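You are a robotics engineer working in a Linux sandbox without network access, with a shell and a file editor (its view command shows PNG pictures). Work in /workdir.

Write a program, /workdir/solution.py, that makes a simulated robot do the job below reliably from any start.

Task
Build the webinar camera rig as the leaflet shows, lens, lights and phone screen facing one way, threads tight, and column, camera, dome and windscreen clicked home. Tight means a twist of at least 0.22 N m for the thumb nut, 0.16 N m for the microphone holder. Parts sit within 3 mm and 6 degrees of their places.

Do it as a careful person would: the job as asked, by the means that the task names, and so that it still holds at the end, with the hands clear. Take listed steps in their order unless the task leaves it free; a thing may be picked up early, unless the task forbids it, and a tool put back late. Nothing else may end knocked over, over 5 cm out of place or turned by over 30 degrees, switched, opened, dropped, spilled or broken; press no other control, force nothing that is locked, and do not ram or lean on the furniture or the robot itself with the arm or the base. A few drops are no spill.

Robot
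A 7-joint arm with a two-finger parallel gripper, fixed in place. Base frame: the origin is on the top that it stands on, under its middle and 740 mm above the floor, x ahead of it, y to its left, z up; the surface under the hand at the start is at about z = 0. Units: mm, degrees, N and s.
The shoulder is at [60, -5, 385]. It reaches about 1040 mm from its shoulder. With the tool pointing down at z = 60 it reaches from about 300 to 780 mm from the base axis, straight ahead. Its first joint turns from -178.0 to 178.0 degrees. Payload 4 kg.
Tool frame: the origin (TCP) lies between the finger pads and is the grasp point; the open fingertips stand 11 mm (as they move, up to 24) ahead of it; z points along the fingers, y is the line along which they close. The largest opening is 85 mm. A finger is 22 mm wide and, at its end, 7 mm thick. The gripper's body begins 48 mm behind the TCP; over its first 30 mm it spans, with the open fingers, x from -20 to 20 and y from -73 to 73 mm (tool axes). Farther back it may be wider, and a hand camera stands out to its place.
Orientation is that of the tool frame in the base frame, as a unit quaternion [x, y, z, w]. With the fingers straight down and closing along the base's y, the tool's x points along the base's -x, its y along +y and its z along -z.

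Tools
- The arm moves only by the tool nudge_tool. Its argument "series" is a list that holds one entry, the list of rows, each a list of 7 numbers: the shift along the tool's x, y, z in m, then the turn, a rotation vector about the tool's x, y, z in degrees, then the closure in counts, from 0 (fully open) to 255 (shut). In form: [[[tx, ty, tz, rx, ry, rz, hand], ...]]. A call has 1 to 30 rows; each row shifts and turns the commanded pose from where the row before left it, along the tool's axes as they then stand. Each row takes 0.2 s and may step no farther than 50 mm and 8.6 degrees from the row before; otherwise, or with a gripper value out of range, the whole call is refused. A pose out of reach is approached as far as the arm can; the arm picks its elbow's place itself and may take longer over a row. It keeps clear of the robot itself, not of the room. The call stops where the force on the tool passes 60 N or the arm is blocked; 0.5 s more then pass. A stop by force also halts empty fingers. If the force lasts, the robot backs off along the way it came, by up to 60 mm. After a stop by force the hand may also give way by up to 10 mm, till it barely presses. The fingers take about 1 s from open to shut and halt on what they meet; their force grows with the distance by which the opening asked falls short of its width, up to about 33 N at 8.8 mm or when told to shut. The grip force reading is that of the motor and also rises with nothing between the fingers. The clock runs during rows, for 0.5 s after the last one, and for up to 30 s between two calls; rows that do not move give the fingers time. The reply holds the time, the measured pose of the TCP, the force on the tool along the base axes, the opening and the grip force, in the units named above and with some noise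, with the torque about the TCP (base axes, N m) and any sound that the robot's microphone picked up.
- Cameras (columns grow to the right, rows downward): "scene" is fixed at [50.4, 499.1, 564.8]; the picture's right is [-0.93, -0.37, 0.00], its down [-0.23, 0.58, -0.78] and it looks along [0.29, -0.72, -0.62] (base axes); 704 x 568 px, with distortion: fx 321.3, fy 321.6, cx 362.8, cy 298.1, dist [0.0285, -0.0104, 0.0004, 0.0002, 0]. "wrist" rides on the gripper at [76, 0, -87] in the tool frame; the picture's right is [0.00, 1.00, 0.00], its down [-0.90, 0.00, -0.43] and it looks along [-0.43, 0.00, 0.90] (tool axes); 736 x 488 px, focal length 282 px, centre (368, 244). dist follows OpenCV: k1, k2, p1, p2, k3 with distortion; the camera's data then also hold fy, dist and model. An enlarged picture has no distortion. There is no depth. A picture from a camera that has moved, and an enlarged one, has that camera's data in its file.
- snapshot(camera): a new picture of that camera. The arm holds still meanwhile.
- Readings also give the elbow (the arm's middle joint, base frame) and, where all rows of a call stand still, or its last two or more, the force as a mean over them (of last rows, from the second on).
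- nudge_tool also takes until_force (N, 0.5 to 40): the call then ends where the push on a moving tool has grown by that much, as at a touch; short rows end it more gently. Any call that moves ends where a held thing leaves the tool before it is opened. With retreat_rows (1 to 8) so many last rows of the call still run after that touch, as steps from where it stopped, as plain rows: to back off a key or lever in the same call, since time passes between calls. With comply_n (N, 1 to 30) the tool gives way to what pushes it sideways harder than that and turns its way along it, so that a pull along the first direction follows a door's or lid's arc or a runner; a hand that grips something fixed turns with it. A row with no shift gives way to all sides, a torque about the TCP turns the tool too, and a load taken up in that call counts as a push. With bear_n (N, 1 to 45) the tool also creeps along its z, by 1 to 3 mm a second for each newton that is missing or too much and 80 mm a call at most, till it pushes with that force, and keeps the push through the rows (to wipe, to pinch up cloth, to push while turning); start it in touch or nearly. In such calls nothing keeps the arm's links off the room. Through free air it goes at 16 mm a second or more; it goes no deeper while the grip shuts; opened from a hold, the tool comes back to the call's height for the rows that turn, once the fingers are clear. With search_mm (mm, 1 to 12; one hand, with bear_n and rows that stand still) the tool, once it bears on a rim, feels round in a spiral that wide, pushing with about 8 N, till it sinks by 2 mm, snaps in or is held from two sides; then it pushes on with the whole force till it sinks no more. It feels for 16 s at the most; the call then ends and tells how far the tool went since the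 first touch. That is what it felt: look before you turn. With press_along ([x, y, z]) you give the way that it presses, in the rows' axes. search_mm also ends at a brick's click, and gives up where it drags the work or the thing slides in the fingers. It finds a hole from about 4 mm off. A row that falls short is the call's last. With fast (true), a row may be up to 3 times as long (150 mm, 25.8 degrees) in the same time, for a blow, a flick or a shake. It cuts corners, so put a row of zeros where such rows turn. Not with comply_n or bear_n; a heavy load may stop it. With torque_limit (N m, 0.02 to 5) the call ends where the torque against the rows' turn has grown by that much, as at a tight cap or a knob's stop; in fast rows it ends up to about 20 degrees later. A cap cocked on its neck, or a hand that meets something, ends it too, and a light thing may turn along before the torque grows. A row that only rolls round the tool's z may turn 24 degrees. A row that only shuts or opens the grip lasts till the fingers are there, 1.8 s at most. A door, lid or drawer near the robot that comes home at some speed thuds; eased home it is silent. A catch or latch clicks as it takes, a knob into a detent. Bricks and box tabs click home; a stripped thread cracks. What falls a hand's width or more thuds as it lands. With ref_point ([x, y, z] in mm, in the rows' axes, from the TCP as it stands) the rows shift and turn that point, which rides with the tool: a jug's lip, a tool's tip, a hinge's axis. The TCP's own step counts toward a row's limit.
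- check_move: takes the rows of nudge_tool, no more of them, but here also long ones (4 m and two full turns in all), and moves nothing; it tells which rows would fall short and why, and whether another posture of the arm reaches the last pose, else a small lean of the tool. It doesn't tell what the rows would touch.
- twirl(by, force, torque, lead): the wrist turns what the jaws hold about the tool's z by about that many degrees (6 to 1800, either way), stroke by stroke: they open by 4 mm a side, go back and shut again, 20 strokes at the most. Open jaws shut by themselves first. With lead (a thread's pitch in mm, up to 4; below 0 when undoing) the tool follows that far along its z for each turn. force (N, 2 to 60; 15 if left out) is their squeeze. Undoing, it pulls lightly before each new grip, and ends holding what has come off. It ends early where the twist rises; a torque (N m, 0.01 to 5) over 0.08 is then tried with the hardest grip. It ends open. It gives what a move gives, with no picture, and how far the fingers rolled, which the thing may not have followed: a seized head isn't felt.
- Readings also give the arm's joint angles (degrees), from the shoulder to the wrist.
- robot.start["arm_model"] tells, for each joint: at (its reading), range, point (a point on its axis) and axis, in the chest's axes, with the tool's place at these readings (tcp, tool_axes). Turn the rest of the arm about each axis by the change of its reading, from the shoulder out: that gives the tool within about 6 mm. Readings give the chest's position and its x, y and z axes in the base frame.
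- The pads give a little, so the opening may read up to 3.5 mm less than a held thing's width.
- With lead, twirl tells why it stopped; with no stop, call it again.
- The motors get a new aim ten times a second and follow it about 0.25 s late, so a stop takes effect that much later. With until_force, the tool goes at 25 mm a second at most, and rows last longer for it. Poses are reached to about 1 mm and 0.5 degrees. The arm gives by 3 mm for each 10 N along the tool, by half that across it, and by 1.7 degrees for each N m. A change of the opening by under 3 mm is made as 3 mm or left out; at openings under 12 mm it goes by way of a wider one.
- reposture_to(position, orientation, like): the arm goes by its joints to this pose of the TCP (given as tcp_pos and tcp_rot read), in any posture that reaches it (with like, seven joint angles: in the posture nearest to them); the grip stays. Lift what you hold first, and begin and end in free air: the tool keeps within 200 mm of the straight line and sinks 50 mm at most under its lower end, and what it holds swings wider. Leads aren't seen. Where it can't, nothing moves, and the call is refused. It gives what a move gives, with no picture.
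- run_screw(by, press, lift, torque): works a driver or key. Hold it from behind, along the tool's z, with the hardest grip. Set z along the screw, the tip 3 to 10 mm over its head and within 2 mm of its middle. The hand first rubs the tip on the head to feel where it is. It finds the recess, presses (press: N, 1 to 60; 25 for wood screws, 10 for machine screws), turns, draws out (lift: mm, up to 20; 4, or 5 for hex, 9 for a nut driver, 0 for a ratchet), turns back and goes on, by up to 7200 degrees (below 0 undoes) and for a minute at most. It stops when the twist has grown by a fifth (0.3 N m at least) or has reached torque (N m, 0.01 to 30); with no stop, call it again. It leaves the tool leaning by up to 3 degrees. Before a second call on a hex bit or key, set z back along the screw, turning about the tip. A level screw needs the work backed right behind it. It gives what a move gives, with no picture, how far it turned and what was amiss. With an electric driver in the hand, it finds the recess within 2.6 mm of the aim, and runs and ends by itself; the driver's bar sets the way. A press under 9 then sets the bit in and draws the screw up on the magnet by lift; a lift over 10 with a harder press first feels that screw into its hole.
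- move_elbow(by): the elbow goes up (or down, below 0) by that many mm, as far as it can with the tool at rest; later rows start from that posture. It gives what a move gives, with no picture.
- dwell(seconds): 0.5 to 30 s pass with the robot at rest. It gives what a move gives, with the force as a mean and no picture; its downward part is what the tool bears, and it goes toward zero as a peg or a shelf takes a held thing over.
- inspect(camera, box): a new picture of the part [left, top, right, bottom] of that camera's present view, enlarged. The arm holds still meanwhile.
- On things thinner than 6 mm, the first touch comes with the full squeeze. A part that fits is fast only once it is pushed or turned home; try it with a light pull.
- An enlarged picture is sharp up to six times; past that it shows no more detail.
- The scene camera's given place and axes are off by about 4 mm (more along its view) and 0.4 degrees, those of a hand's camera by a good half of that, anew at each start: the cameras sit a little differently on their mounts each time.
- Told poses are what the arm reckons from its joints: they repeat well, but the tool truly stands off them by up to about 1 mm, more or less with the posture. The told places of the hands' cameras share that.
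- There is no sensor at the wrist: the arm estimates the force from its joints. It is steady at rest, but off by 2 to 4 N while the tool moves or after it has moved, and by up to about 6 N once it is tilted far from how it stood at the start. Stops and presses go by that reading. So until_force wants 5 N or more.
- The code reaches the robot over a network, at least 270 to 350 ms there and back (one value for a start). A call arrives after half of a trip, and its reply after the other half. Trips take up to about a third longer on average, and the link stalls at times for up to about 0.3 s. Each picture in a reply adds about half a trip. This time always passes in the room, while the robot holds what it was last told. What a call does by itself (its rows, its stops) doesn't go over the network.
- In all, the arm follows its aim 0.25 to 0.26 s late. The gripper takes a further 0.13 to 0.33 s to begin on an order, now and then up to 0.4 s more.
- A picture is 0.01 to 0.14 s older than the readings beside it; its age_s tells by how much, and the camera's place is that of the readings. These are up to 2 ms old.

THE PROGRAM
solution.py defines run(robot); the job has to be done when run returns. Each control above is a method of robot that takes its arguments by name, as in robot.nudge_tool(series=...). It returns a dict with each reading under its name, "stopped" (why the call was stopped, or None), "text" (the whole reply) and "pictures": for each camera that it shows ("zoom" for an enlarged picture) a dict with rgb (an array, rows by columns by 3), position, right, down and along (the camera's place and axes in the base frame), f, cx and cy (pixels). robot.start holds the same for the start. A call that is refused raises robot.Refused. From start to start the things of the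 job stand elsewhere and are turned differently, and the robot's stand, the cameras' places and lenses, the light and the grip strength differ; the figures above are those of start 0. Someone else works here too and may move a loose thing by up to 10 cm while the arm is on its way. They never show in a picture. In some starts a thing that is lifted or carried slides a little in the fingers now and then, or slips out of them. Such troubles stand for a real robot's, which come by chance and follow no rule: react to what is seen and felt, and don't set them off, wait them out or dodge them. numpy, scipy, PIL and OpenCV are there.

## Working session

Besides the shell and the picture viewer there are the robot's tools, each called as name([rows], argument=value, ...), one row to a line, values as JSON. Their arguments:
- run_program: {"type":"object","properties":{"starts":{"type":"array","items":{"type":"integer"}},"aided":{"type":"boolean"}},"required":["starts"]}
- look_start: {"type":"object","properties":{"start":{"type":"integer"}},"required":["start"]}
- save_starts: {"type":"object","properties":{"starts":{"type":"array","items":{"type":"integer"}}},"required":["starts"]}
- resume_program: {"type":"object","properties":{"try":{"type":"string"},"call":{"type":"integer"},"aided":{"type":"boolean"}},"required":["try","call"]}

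Start 0 reads:
time_s: 0.0
tcp_pos: [511.3, -185.1, 333.8]
tcp_rot: [0.0, 1.0, 0.0, 0.0]
ft_force: [0.0, 0.0, 0.0]
torque: [0.0, 0.0, 0.0]
opening: 85.2
gripper_force: 0.0
joint angles: [2.5, 30.9, 40.3, 84.9, -20.4, 71.7, -139.8]
elbow: [279.0, 3.0, 744.0]
chest position: [0.1, -0.2, 384.7]
chest axes: [[1.0, 0.0, 0.0], [0.0, 1.0, 0.0], [0.0, 0.0, 1.0]]
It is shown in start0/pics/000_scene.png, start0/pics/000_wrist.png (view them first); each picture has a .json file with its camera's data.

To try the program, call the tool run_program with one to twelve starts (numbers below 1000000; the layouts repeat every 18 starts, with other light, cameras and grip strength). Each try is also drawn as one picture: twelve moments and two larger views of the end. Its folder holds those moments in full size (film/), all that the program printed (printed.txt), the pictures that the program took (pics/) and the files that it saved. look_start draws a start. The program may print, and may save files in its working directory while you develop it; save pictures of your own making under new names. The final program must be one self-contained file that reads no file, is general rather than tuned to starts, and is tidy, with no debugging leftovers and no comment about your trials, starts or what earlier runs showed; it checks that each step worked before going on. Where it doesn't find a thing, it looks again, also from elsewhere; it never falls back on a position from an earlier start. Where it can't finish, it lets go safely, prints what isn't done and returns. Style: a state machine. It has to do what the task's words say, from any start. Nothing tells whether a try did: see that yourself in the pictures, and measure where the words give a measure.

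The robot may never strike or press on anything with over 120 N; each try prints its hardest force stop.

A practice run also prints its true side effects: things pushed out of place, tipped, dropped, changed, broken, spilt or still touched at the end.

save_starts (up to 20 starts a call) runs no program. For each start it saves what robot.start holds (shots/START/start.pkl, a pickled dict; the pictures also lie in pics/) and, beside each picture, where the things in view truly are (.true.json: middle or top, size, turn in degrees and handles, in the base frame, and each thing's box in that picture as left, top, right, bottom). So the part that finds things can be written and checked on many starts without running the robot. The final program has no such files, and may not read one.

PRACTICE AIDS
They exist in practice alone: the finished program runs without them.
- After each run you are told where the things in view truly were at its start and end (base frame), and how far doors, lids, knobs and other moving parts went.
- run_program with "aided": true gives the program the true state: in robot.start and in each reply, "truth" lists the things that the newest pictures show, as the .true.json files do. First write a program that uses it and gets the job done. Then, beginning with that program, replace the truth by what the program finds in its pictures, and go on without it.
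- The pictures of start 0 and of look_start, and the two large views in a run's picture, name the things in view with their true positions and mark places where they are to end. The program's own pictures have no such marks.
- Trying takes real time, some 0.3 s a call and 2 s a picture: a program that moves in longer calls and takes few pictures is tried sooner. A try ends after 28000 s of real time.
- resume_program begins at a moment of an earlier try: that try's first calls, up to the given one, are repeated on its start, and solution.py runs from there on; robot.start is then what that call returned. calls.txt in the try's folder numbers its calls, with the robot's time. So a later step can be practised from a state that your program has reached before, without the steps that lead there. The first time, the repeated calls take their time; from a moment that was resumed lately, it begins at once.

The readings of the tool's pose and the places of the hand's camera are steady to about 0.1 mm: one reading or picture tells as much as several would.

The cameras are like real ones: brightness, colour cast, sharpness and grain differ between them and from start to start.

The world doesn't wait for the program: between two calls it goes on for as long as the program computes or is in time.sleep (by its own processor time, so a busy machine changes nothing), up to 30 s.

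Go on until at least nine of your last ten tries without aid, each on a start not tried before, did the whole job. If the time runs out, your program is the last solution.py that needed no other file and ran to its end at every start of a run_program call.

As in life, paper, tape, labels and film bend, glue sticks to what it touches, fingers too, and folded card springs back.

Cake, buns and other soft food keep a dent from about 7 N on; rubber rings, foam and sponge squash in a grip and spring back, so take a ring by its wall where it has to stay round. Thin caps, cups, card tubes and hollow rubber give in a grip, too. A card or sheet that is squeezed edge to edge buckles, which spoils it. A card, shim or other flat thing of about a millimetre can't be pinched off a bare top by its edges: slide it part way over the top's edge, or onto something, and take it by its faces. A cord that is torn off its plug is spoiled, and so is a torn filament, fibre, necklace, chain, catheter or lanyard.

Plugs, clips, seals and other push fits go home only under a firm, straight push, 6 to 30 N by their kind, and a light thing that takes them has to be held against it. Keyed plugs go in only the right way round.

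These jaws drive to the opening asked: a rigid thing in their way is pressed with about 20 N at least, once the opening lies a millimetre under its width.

```bash
cd /workdir; ls -laR . | head -50; cat start0/pics/*.json; nproc; free -g; python3 -c "import cv2, scipy, numpy; print(cv2.__version__, scipy.__version__, numpy.__version__)"; python3 --version
```

```text
.:
total 16
drwxr-xr-x  4 agent agent 4096 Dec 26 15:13 .
drwxr-xr-x 22 root  root  4096 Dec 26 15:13 ..
drwxr-xr-x  2 agent agent 4096 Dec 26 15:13 pics
drwxr-xr-x  3 agent agent 4096 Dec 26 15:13 start0

./pics:
total 8
drwxr-xr-x 2 agent agent 4096 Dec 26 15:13 .
drwxr-xr-x 4 agent agent 4096 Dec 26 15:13 ..

./start0:
total 12
drwxr-xr-x 3 agent agent 4096 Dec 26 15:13 .
drwxr-xr-x 4 agent agent 4096 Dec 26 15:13 ..
drwxr-xr-x 2 agent agent 4096 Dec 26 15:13 pics

./start0/pics:
total 1156
drwxr-xr-x 2 agent agent   4096 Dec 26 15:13 .
drwxr-xr-x 3 agent agent   4096 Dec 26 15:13 ..
-rw-r--r-- 1 agent agent    273 Jan  1  1970 000_scene.json
-rw-r--r-- 1 agent agent 591756 Jan  1  1970 000_scene.png
-rw-r--r-- 1 agent agent    194 Jan  1  1970 000_wrist.json
-rw-r--r-- 1 agent agent 572819 Jan  1  1970 000_wrist.png
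{"position": [50.4, 499.1, 564.8], "right": [-0.9275, -0.3739, 0.0], "down": [-0.2332, 0.5785, -0.7816], "along": [0.2923, -0.7249, -0.6237], "f": 321.3, "cx": 362.8, "cy": 298.1, "fy": 321.6, "dist": [0.0285, -0.0104, 0.0004, 0.0002, 0], "model": "radial", "age_s": 0.074}{"position": [436.6, -184.4, 420.2], "right": [-0.0005, 1.0, -0.0011], "down": [0.9023, 0.001, 0.4312], "along": [0.4312, -0.0008, -0.9023], "f": 282.1, "cx": 368.0, "cy": 244.0, "age_s": 0.028}2
               total        used        free      shared  buff/cache   available
Mem:               3           0           3           0           0           3
Swap:              0           0           0
4.12.0 1.16.1 2.3.5
Python 3.13.15
```

View /workdir/start0/pics/000_scene.png

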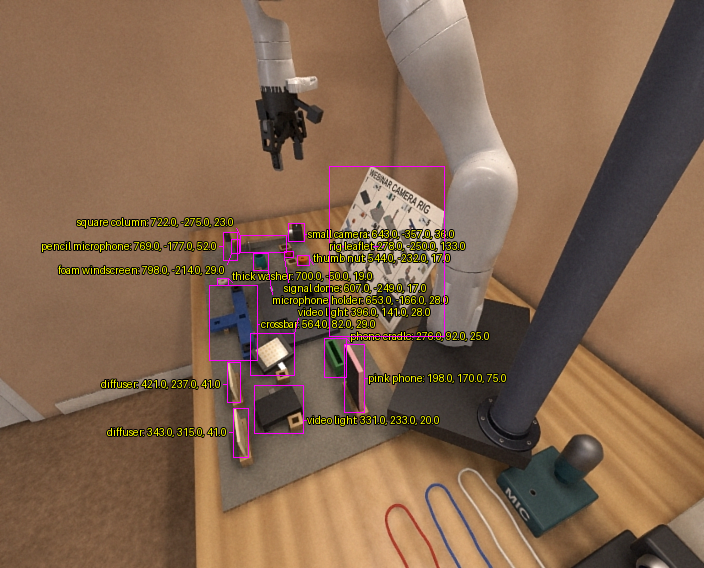

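View /workdir/start0/pics/000_wrist.png

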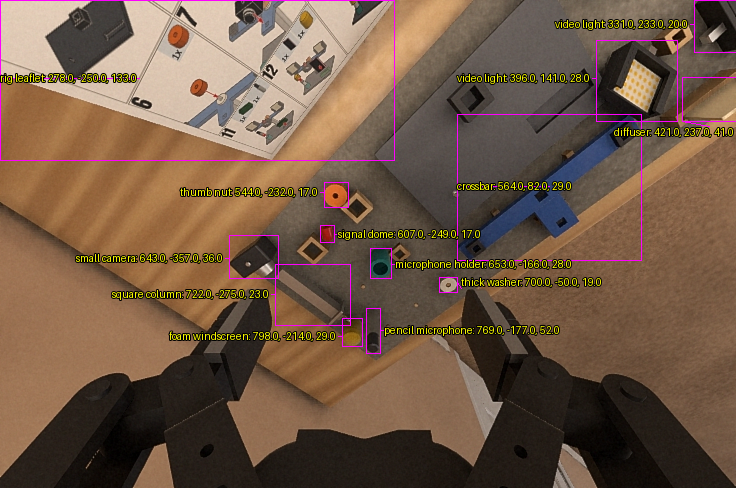

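save_starts(starts=[0,1,2,3,4,5,6,7,8,9,10,11,12,13,14,15,16,17])

```text
shots/0: start.pkl, pics/000_scene.true.json, pics/000_wrist.true.json
shots/1: start.pkl, pics/000_scene.true.json, pics/000_wrist.true.json
shots/2: start.pkl, pics/000_scene.true.json, pics/000_wrist.true.json
shots/3: start.pkl, pics/000_scene.true.json, pics/000_wrist.true.json
shots/4: start.pkl, pics/000_scene.true.json, pics/000_wrist.true.json
shots/5: start.pkl, pics/000_scene.true.json, pics/000_wrist.true.json
shots/6: start.pkl, pics/000_scene.true.json, pics/000_wrist.true.json
shots/7: start.pkl, pics/000_scene.true.json, pics/000_wrist.true.json
shots/8: start.pkl, pics/000_scene.true.json, pics/000_wrist.true.json
shots/9: start.pkl, pics/000_scene.true.json, pics/000_wrist.true.json
shots/10: start.pkl, pics/000_scene.true.json, pics/000_wrist.true.json
shots/11: start.pkl, pics/000_scene.true.json, pics/000_wrist.true.json
shots/12: start.pkl, pics/000_scene.true.json, pics/000_wrist.true.json
shots/13: start.pkl, pics/000_scene.true.json, pics/000_wrist.true.json
shots/14: start.pkl, pics/000_scene.true.json, pics/000_wrist.true.json
shots/15: start.pkl, pics/000_scene.true.json, pics/000_wrist.true.json
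shots/16: start.pkl, pics/000_scene.true.json, pics/000_wrist.true.json
shots/17: start.pkl, pics/000_scene.true.json, pics/000_wrist.true.json
```

```bash
cd /workdir; ls -R shots/0; cat shots/0/pics/000_scene.true.json; echo; cat shots/0/pics/000_wrist.true.json; echo; python3 -c "
import pickle
d=pickle.load(open('shots/0/start.pkl','rb'))
for k,v in d.items():
    if k=='pictures':
        for c,p in v.items(): print(c,{a:(b if a!='rgb' else b.shape) for a,b in p.items()})
    else: print(k,v)
"
```

```text
shots/0:
pics
start.pkl

shots/0/pics:
000_scene.json
000_scene.png
000_scene.true.json
000_wrist.json
000_wrist.png
000_wrist.true.json
{"time_s": 0.0, "things": [{"name": "crossbar", "centre": [564.0, 82.0, 29.0], "size": [270.0, 90.0, 18.0], "yaw": 135.0, "tilt": 0, "foot_top_z": [20.0, 38.0], "box": [209, 285, 257, 360]}, {"name": "thick washer", "centre": [700.0, -50.0, 19.0], "size": [28.0, 28.0, 5.0], "yaw": 135.0, "tilt": 0, "foot_top_z": [16.0, 21.0], "box": [217, 278, 228, 285]}, {"name": "video light", "centre": [396.0, 141.0, 28.0], "size": [74.0, 24.0, 73.0], "yaw": -115.0, "tilt": 65, "foot_top_z": [1.0, 55.0], "box": [250, 333, 294, 375]}, {"name": "diffuser", "centre": [421.0, 237.0, 41.0], "size": [62.0, 4.0, 66.0], "yaw": 135.0, "tilt": 0, "foot_top_z": [8.0, 74.0], "box": [227, 362, 240, 402]}, {"name": "video light", "centre": [331.0, 233.0, 20.0], "size": [74.0, 24.0, 73.0], "yaw": -128.0, "tilt": 90, "foot_top_z": [8.0, 32.0], "box": [254, 385, 303, 433]}, {"name": "diffuser", "centre": [343.0, 315.0, 41.0], "size": [62.0, 4.0, 66.0], "yaw": 135.0, "tilt": 0, "foot_top_z": [8.0, 74.0], "box": [233, 408, 248, 457]}, {"name": "pencil microphone", "centre": [769.0, -177.0, 52.0], "size": [22.0, 22.0, 88.0], "yaw": -178.0, "tilt": 0, "foot_top_z":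 [8.0, 96.0], "box": [223, 232, 237, 260]}, {"name": "phone cradle", "centre": [276.0, 92.0, 25.0], "size": [78.0, 24.0, 34.0], "yaw": 135.0, "tilt": 0, "foot_top_z": [8.0, 42.0], "box": [324, 338, 346, 377]}, {"name": "pink phone", "centre": [198.0, 170.0, 75.0], "size": [66.0, 9.0, 134.0], "yaw": 135.0, "tilt": 0, "foot_top_z": [8.0, 142.0], "box": [344, 344, 364, 412]}, {"name": "square column", "centre": [722.0, -275.0, 23.0], "size": [36.0, 36.0, 151.0], "yaw": -131.0, "tilt": 86, "foot_top_z": [0.0, 46.0], "box": [240, 235, 286, 252]}, {"name": "thumb nut", "centre": [544.0, -232.0, 17.0], "size": [34.0, 34.0, 18.0], "yaw": 139.0, "tilt": 0, "foot_top_z": [8.0, 26.0], "box": [297, 255, 309, 265]}, {"name": "small camera", "centre": [643.0, -357.0, 36.0], "size": [58.0, 49.0, 55.0], "yaw": 124.0, "tilt": 0, "foot_top_z": [8.0, 63.0], "box": [288, 223, 304, 241]}, {"name": "signal dome", "centre": [607.0, -249.0, 17.0], "size": [18.0, 18.0, 23.0], "yaw": -82.0, "tilt": 90, "foot_top_z": [8.0, 26.0], "box": [284, 251, 293, 257]}, {"name": "microphone holder", "centre": [653.0, -166.0, 28.0], "size": [34.0, 34.0, 40.0], "yaw": 106.0, "tilt": 0, "foot_top_z": [8.0, 48.0], "box": [253, 253, 268, 270]}, {"name": "foam windscreen", "centre": [798.0, -214.0, 29.0], "size": [36.0, 36.0, 41.0], "yaw": -140.0, "tilt": 0, "foot_top_z": [8.0, 49.0], "box": [231, 239, 239, 253]}, {"name": "rig leaflet", "centre": [278.0, -250.0, 133.0], "size": [420.0, 193.0, 265.0], "yaw": 137.0, "tilt": 0, "foot_top_z": [0.0, 265.0], "box": [329, 166, 444, 336]}]}
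{"time_s": 0.0, "things": [{"name": "crossbar", "centre": [564.0, 82.0, 29.0], "size": [270.0, 90.0, 18.0], "yaw": 135.0, "tilt": 0, "foot_top_z": [20.0, 38.0], "box": [457, 114, 641, 260]}, {"name": "thick washer", "centre": [700.0, -50.0, 19.0], "size": [28.0, 28.0, 5.0], "yaw": 135.0, "tilt": 0, "foot_top_z": [16.0, 21.0], "box": [439, 277, 457, 292]}, {"name": "video light", "centre": [396.0, 141.0, 28.0], "size": [74.0, 24.0, 73.0], "yaw": -115.0, "tilt": 65, "foot_top_z": [1.0, 55.0], "box": [596, 40, 677, 121]}, {"name": "diffuser", "centre": [421.0, 237.0, 41.0], "size": [62.0, 4.0, 66.0], "yaw": 135.0, "tilt": 0, "foot_top_z": [8.0, 74.0], "box": [682, 77, 736, 121]}, {"name": "video light", "centre": [331.0, 233.0, 20.0], "size": [74.0, 24.0, 73.0], "yaw": -128.0, "tilt": 90, "foot_top_z": [8.0, 32.0], "box": [694, 0, 736, 52]}, {"name": "diffuser", "centre": [343.0, 315.0, 41.0], "size": [62.0, 4.0, 66.0], "yaw": 135.0, "tilt": 0, "foot_top_z": [8.0, 74.0]}, {"name": "pencil microphone", "centre": [769.0, -177.0, 52.0], "size": [22.0, 22.0, 88.0], "yaw": -178.0, "tilt": 0, "foot_top_z": [8.0, 96.0], "box": [366, 308, 380, 353]}, {"name": "phone cradle", "centre": [276.0, 92.0, 25.0], "size": [78.0, 24.0, 34.0], "yaw": 135.0, "tilt": 0, "foot_top_z": [8.0, 42.0]}, {"name": "pink phone", "centre": [198.0, 170.0, 75.0], "size": [66.0, 9.0, 134.0], "yaw": 135.0, "tilt": 0, "foot_top_z": [8.0, 142.0]}, {"name": "square column", "centre": [722.0, -275.0, 23.0], "size": [36.0, 36.0, 151.0], "yaw": -131.0, "tilt": 86, "foot_top_z": [0.0, 46.0], "box": [275, 264, 350, 325]}, {"name": "thumb nut", "centre": [544.0, -232.0, 17.0], "size": [34.0, 34.0, 18.0], "yaw": 139.0, "tilt": 0, "foot_top_z": [8.0, 26.0], "box": [324, 182, 348, 207]}, {"name": "small camera", "centre":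 [643.0, -357.0, 36.0], "size": [58.0, 49.0, 55.0], "yaw": 124.0, "tilt": 0, "foot_top_z": [8.0, 63.0], "box": [229, 235, 278, 278]}, {"name": "signal dome", "centre": [607.0, -249.0, 17.0], "size": [18.0, 18.0, 23.0], "yaw": -82.0, "tilt": 90, "foot_top_z": [8.0, 26.0], "box": [320, 225, 334, 242]}, {"name": "microphone holder", "centre": [653.0, -166.0, 28.0], "size": [34.0, 34.0, 40.0], "yaw": 106.0, "tilt": 0, "foot_top_z": [8.0, 48.0], "box": [370, 248, 391, 278]}, {"name": "foam windscreen", "centre": [798.0, -214.0, 29.0], "size": [36.0, 36.0, 41.0], "yaw": -140.0, "tilt": 0, "foot_top_z": [8.0, 49.0], "box": [342, 318, 362, 346]}, {"name": "rig leaflet", "centre": [278.0, -250.0, 133.0], "size": [420.0, 193.0, 265.0], "yaw": 137.0, "tilt": 0, "foot_top_z": [0.0, 265.0], "box": [0, 0, 394, 160]}]}
stopped None
text time_s: 0.0
tcp_pos: [511.3, -185.1, 333.8]
tcp_rot: [0.0, 1.0, 0.0, 0.0]
ft_force: [0.0, 0.0, 0.0]
torque: [0.0, 0.0, 0.0]
opening: 85.2
gripper_force: 0.0
joint angles: [2.5, 30.9, 40.3, 84.9, -20.4, 71.7, -139.8]
elbow: [279.0, 3.0, 744.0]
chest position: [0.1, -0.2, 384.7]
chest axes: [[1.0, 0.0, 0.0], [0.0, 1.0, 0.0], [0.0, 0.0, 1.0]]
time_s 0.0
tcp_pos [511.3, -185.1, 333.8]
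tcp_rot [0.0, 1.0, 0.0, 0.0]
ft_force [0.0, 0.0, 0.0]
torque [0.0, 0.0, 0.0]
opening 85.2
gripper_force 0.0
joint angles [2.5, 30.9, 40.3, 84.9, -20.4, 71.7, -139.8]
elbow [279.0, 3.0, 744.0]
chest position [0.1, -0.2, 384.7]
chest axes [[1.0, 0.0, 0.0], [0.0, 1.0, 0.0], [0.0, 0.0, 1.0]]
scene {'position': array([ 50.4, 499.1, 564.8]), 'right': array([-0.9275, -0.3739,  0.    ]), 'down': array([-0.2332,  0.5785, -0.7816]), 'along': array([ 0.2923, -0.7249, -0.6237]), 'f': 321.3, 'cx': 362.8, 'cy': 298.1, 'fy': 321.6, 'dist': array([ 0.0285, -0.0104,  0.0004,  0.0002,  0.    ]), 'model': 'radial', 'age_s': 0.074, 'rgb': (568, 704, 3)}
wrist {'position': array([ 436.6, -184.4,  420.2]), 'right': array([-5.0e-04,  1.0e+00, -1.1e-03]), 'down': array([0.9023, 0.001 , 0.4312]), 'along': array([ 4.312e-01, -8.000e-04, -9.023e-01]), 'f': 282.1, 'cx': 368.0, 'cy': 244.0, 'age_s': 0.028, 'rgb': (488, 736, 3)}
arm_model {'at': [2.49, 30.86, 40.28, 84.88, -20.43, 71.69, -139.78], 'range': [[-175.0, 175.0], [-126.0, 126.0], [-175.0, 175.0], [2.0, 145.0], [-175.0, 175.0], [-117.0, 117.0], [-175.0, 175.0]], 'point': [[60.0, 0.0, -128.3], [60.2, -5.4, 0.0], [168.3, -7.0, 180.6], [279.4, 2.7, 359.1], [434.0, -120.1, 291.8], [510.9, -184.9, 258.6], [511.1, -184.9, 91.1]], 'axis': [[0.0, 0.0, 1.0], [-0.0435, 0.9991, 0.0], [-0.5124, -0.0223, -0.8585], [0.5214, 0.7863, -0.3316], [-0.7254, 0.613, 0.3131], [0.6454, 0.7638, -0.0002], [-0.0007, 0.0008, 1.0]], 'slides': [False, False, False, False, False, False, False], 'tcp': [511.2, -185.0, -50.9], 'tool_axes': [[-1.0, -0.0003, -0.0007], [-0.0003, 1.0, -0.0008], [0.0007, -0.0008, -1.0]]}
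```

```bash
cd /workdir; mkdir -p tmp; python3 -c "
import cv2, numpy as np, pickle
ims=[];ws=[]
for s in range(18):
    d=pickle.load(open(f'shots/{s}/start.pkl','rb'))
    print(s,d['tcp_pos'],d['tcp_rot'],d['joint angles'],d['chest position'],d['pictures']['scene']['position'],d['pictures']['scene']['rgb'].shape,d['pictures']['wrist']['rgb'].shape,d['pictures']['wrist']['f'], d['pictures']['wrist'].get('dist'))
    im=cv2.resize(d['pictures']['scene']['rgb'][:,:,::-1],(704,568)).copy(); cv2.putText(im,str(s),(10,30),0,1,(0,255,255),2); ims.append(im)
    im=cv2.resize(d['pictures']['wrist']['rgb'][:,:,::-1],(736,488)).copy(); cv2.putText(im,str(s),(10,30),0,1,(0,255,255),2); ws.append(im)
for k in range(3):
    cv2.imwrite(f'tmp/sc{k}.jpg',np.vstack([np.hstack(ims[6*k+3*r:6*k+3*r+3]) for r in range(2)]))
    cv2.imwrite(f'tmp/wr{k}.jpg',np.vstack([np.hstack(ws[6*k+3*r:6*k+3*r+3]) for r in range(2)]))
"
```

```text
0 [511.3, -185.1, 333.8] [0.0, 1.0, 0.0, 0.0] [2.5, 30.9, 40.3, 84.9, -20.4, 71.7, -139.8] [0.1, -0.2, 384.7] [ 50.4 499.1 564.8] (568, 704, 3) (488, 736, 3) 282.1 None
1 [63.0, 513.2, 332.7] [0.0, 1.0, 0.001, 0.0] [93.3, 30.8, 6.2, 78.6, -3.4, 70.7, 93.2] [-0.1, -0.2, 384.9] [399.8 649.7 724.3] (568, 704, 3) (488, 736, 3) 282.1 None
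2 [206.6, 383.0, 325.9] [0.0, 1.0, 0.0, 0.0] [65.3, 18.6, -4.7, 99.6, 1.7, 61.9, 109.4] [-0.0, -0.3, 384.9] [399.8 649.8 724.4] (568, 704, 3) (488, 736, 3) 282.1 None
3 [283.7, 394.8, 317.4] [0.001, 1.0, -0.001, 0.0] [55.8, 24.6, -6.6, 92.2, 3.1, 63.4, 116.8] [-0.2, 0.0, 384.7] [400.  649.3 724.5] (568, 704, 3) (488, 736, 3) 282.1 None
4 [498.5, 167.1, 355.2] [-0.001, 1.0, -0.001, 0.001] [-8.2, 31.9, -47.8, 83.9, 24.1, 74.9, 138.5] [-0.2, -0.0, 384.8] [ 50.3 649.3 724.5] (568, 704, 3) (488, 736, 3) 282.1 None
5 [287.9, 458.1, 289.5] [0.001, 1.0, 0.0, 0.0] [58.6, 33.5, -8.0, 82.8, 4.9, 64.0, 112.6] [-0.2, -0.2, 384.9] [220.1 649.6 564.4] (568, 704, 3) (488, 736, 3) 282.1 None
6 [519.5, 159.2, 303.7] [0.0, 1.0, -0.001, 0.001] [-6.9, 36.1, -43.6, 86.1, 26.1, 68.2, 139.0] [-0.0, -0.2, 384.9] [ 50.6 649.5 564.6] (568, 704, 3) (488, 736, 3) 282.1 None
7 [451.5, 85.6, 358.5] [0.0, 1.0, 0.0, 0.0] [-20.8, 21.2, -45.3, 96.4, 16.0, 69.1, 151.7] [0.0, -0.1, 385.0] [ 400.  -499.2  724.5] (568, 704, 3) (488, 736, 3) 282.1 None
8 [462.5, 132.6, 346.0] [0.0, 1.0, 0.0, 0.0] [-11.8, 24.8, -43.2, 93.8, 18.0, 68.6, 144.6] [0.1, 0.1, 384.7] [ 50.7 499.8 724.6] (568, 704, 3) (488, 736, 3) 282.1 None
9 [439.6, 316.8, 302.5] [0.002, 1.0, 0.0, 0.0] [32.4, 30.9, -11.7, 85.3, 6.5, 64.5, 134.6] [0.0, 0.0, 384.7] [ 50.4 649.4 564.6] (568, 704, 3) (488, 736, 3) 282.1 None
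10 [372.2, 357.7, 286.7] [-0.001, 1.0, 0.0, 0.0] [43.6, 29.2, -7.8, 91.0, 4.4, 60.1, 127.5] [0.1, 0.2, 384.8] [399.9 499.9 724.3] (568, 704, 3) (488, 736, 3) 282.1 None
11 [391.0, 377.9, 267.3] [0.001, 1.0, 0.0, 0.001] [47.0, 33.4, -2.7, 87.2, 1.8, 59.3, 129.6] [0.0, -0.1, 384.9] [220.2 649.5 724.4] (568, 704, 3) (488, 736, 3) 282.1 None
12 [516.1, -222.0, 299.8] [0.0, 1.0, 0.0, 0.0] [-8.3, 33.5, 29.5, 83.9, -17.2, 67.0, -139.6] [-0.1, 0.1, 384.7] [399.9 649.3 564.5] (568, 704, 3) (488, 736, 3) 282.1 None
13 [364.7, 279.5, 356.2] [0.0, 1.0, 0.0, 0.0] [34.2, 17.6, -10.9, 95.3, 3.6, 67.4, 134.1] [0.0, 0.0, 384.7] [220.2 649.3 564.5] (568, 704, 3) (488, 736, 3) 282.1 None
14 [539.2, 68.5, 348.9] [0.001, 1.0, 0.0, 0.001] [-22.6, 36.4, -54.0, 81.5, 29.6, 76.9, 147.3] [0.2, 0.1, 384.8] [400.1 649.2 724.5] (568, 704, 3) (488, 736, 3) 282.1 None
15 [531.7, 113.9, 258.7] [0.0, 1.0, 0.0, 0.0] [-13.7, 40.2, -45.6, 90.4, 31.3, 62.8, 140.2] [0.0, 0.1, 385.0] [ 50.7 648.9 564. ] (568, 704, 3) (488, 736, 3) 282.1 None
16 [382.8, 242.1, 317.7] [0.0, 1.0, 0.0, 0.001] [22.3, 19.5, -19.1, 101.4, 7.2, 60.3, 136.0] [-0.0, 0.0, 384.7] [220.4 649.7 724.4] (568, 704, 3) (488, 736, 3) 282.1 None
17 [203.3, 471.7, 352.7] [0.001, 1.0, 0.0, 0.0] [70.8, 27.5, -3.4, 80.4, 1.6, 72.1, 105.6] [0.1, -0.1, 384.9] [399.9 649.3 564.5] (568, 704, 3) (488, 736, 3) 282.1 None
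```

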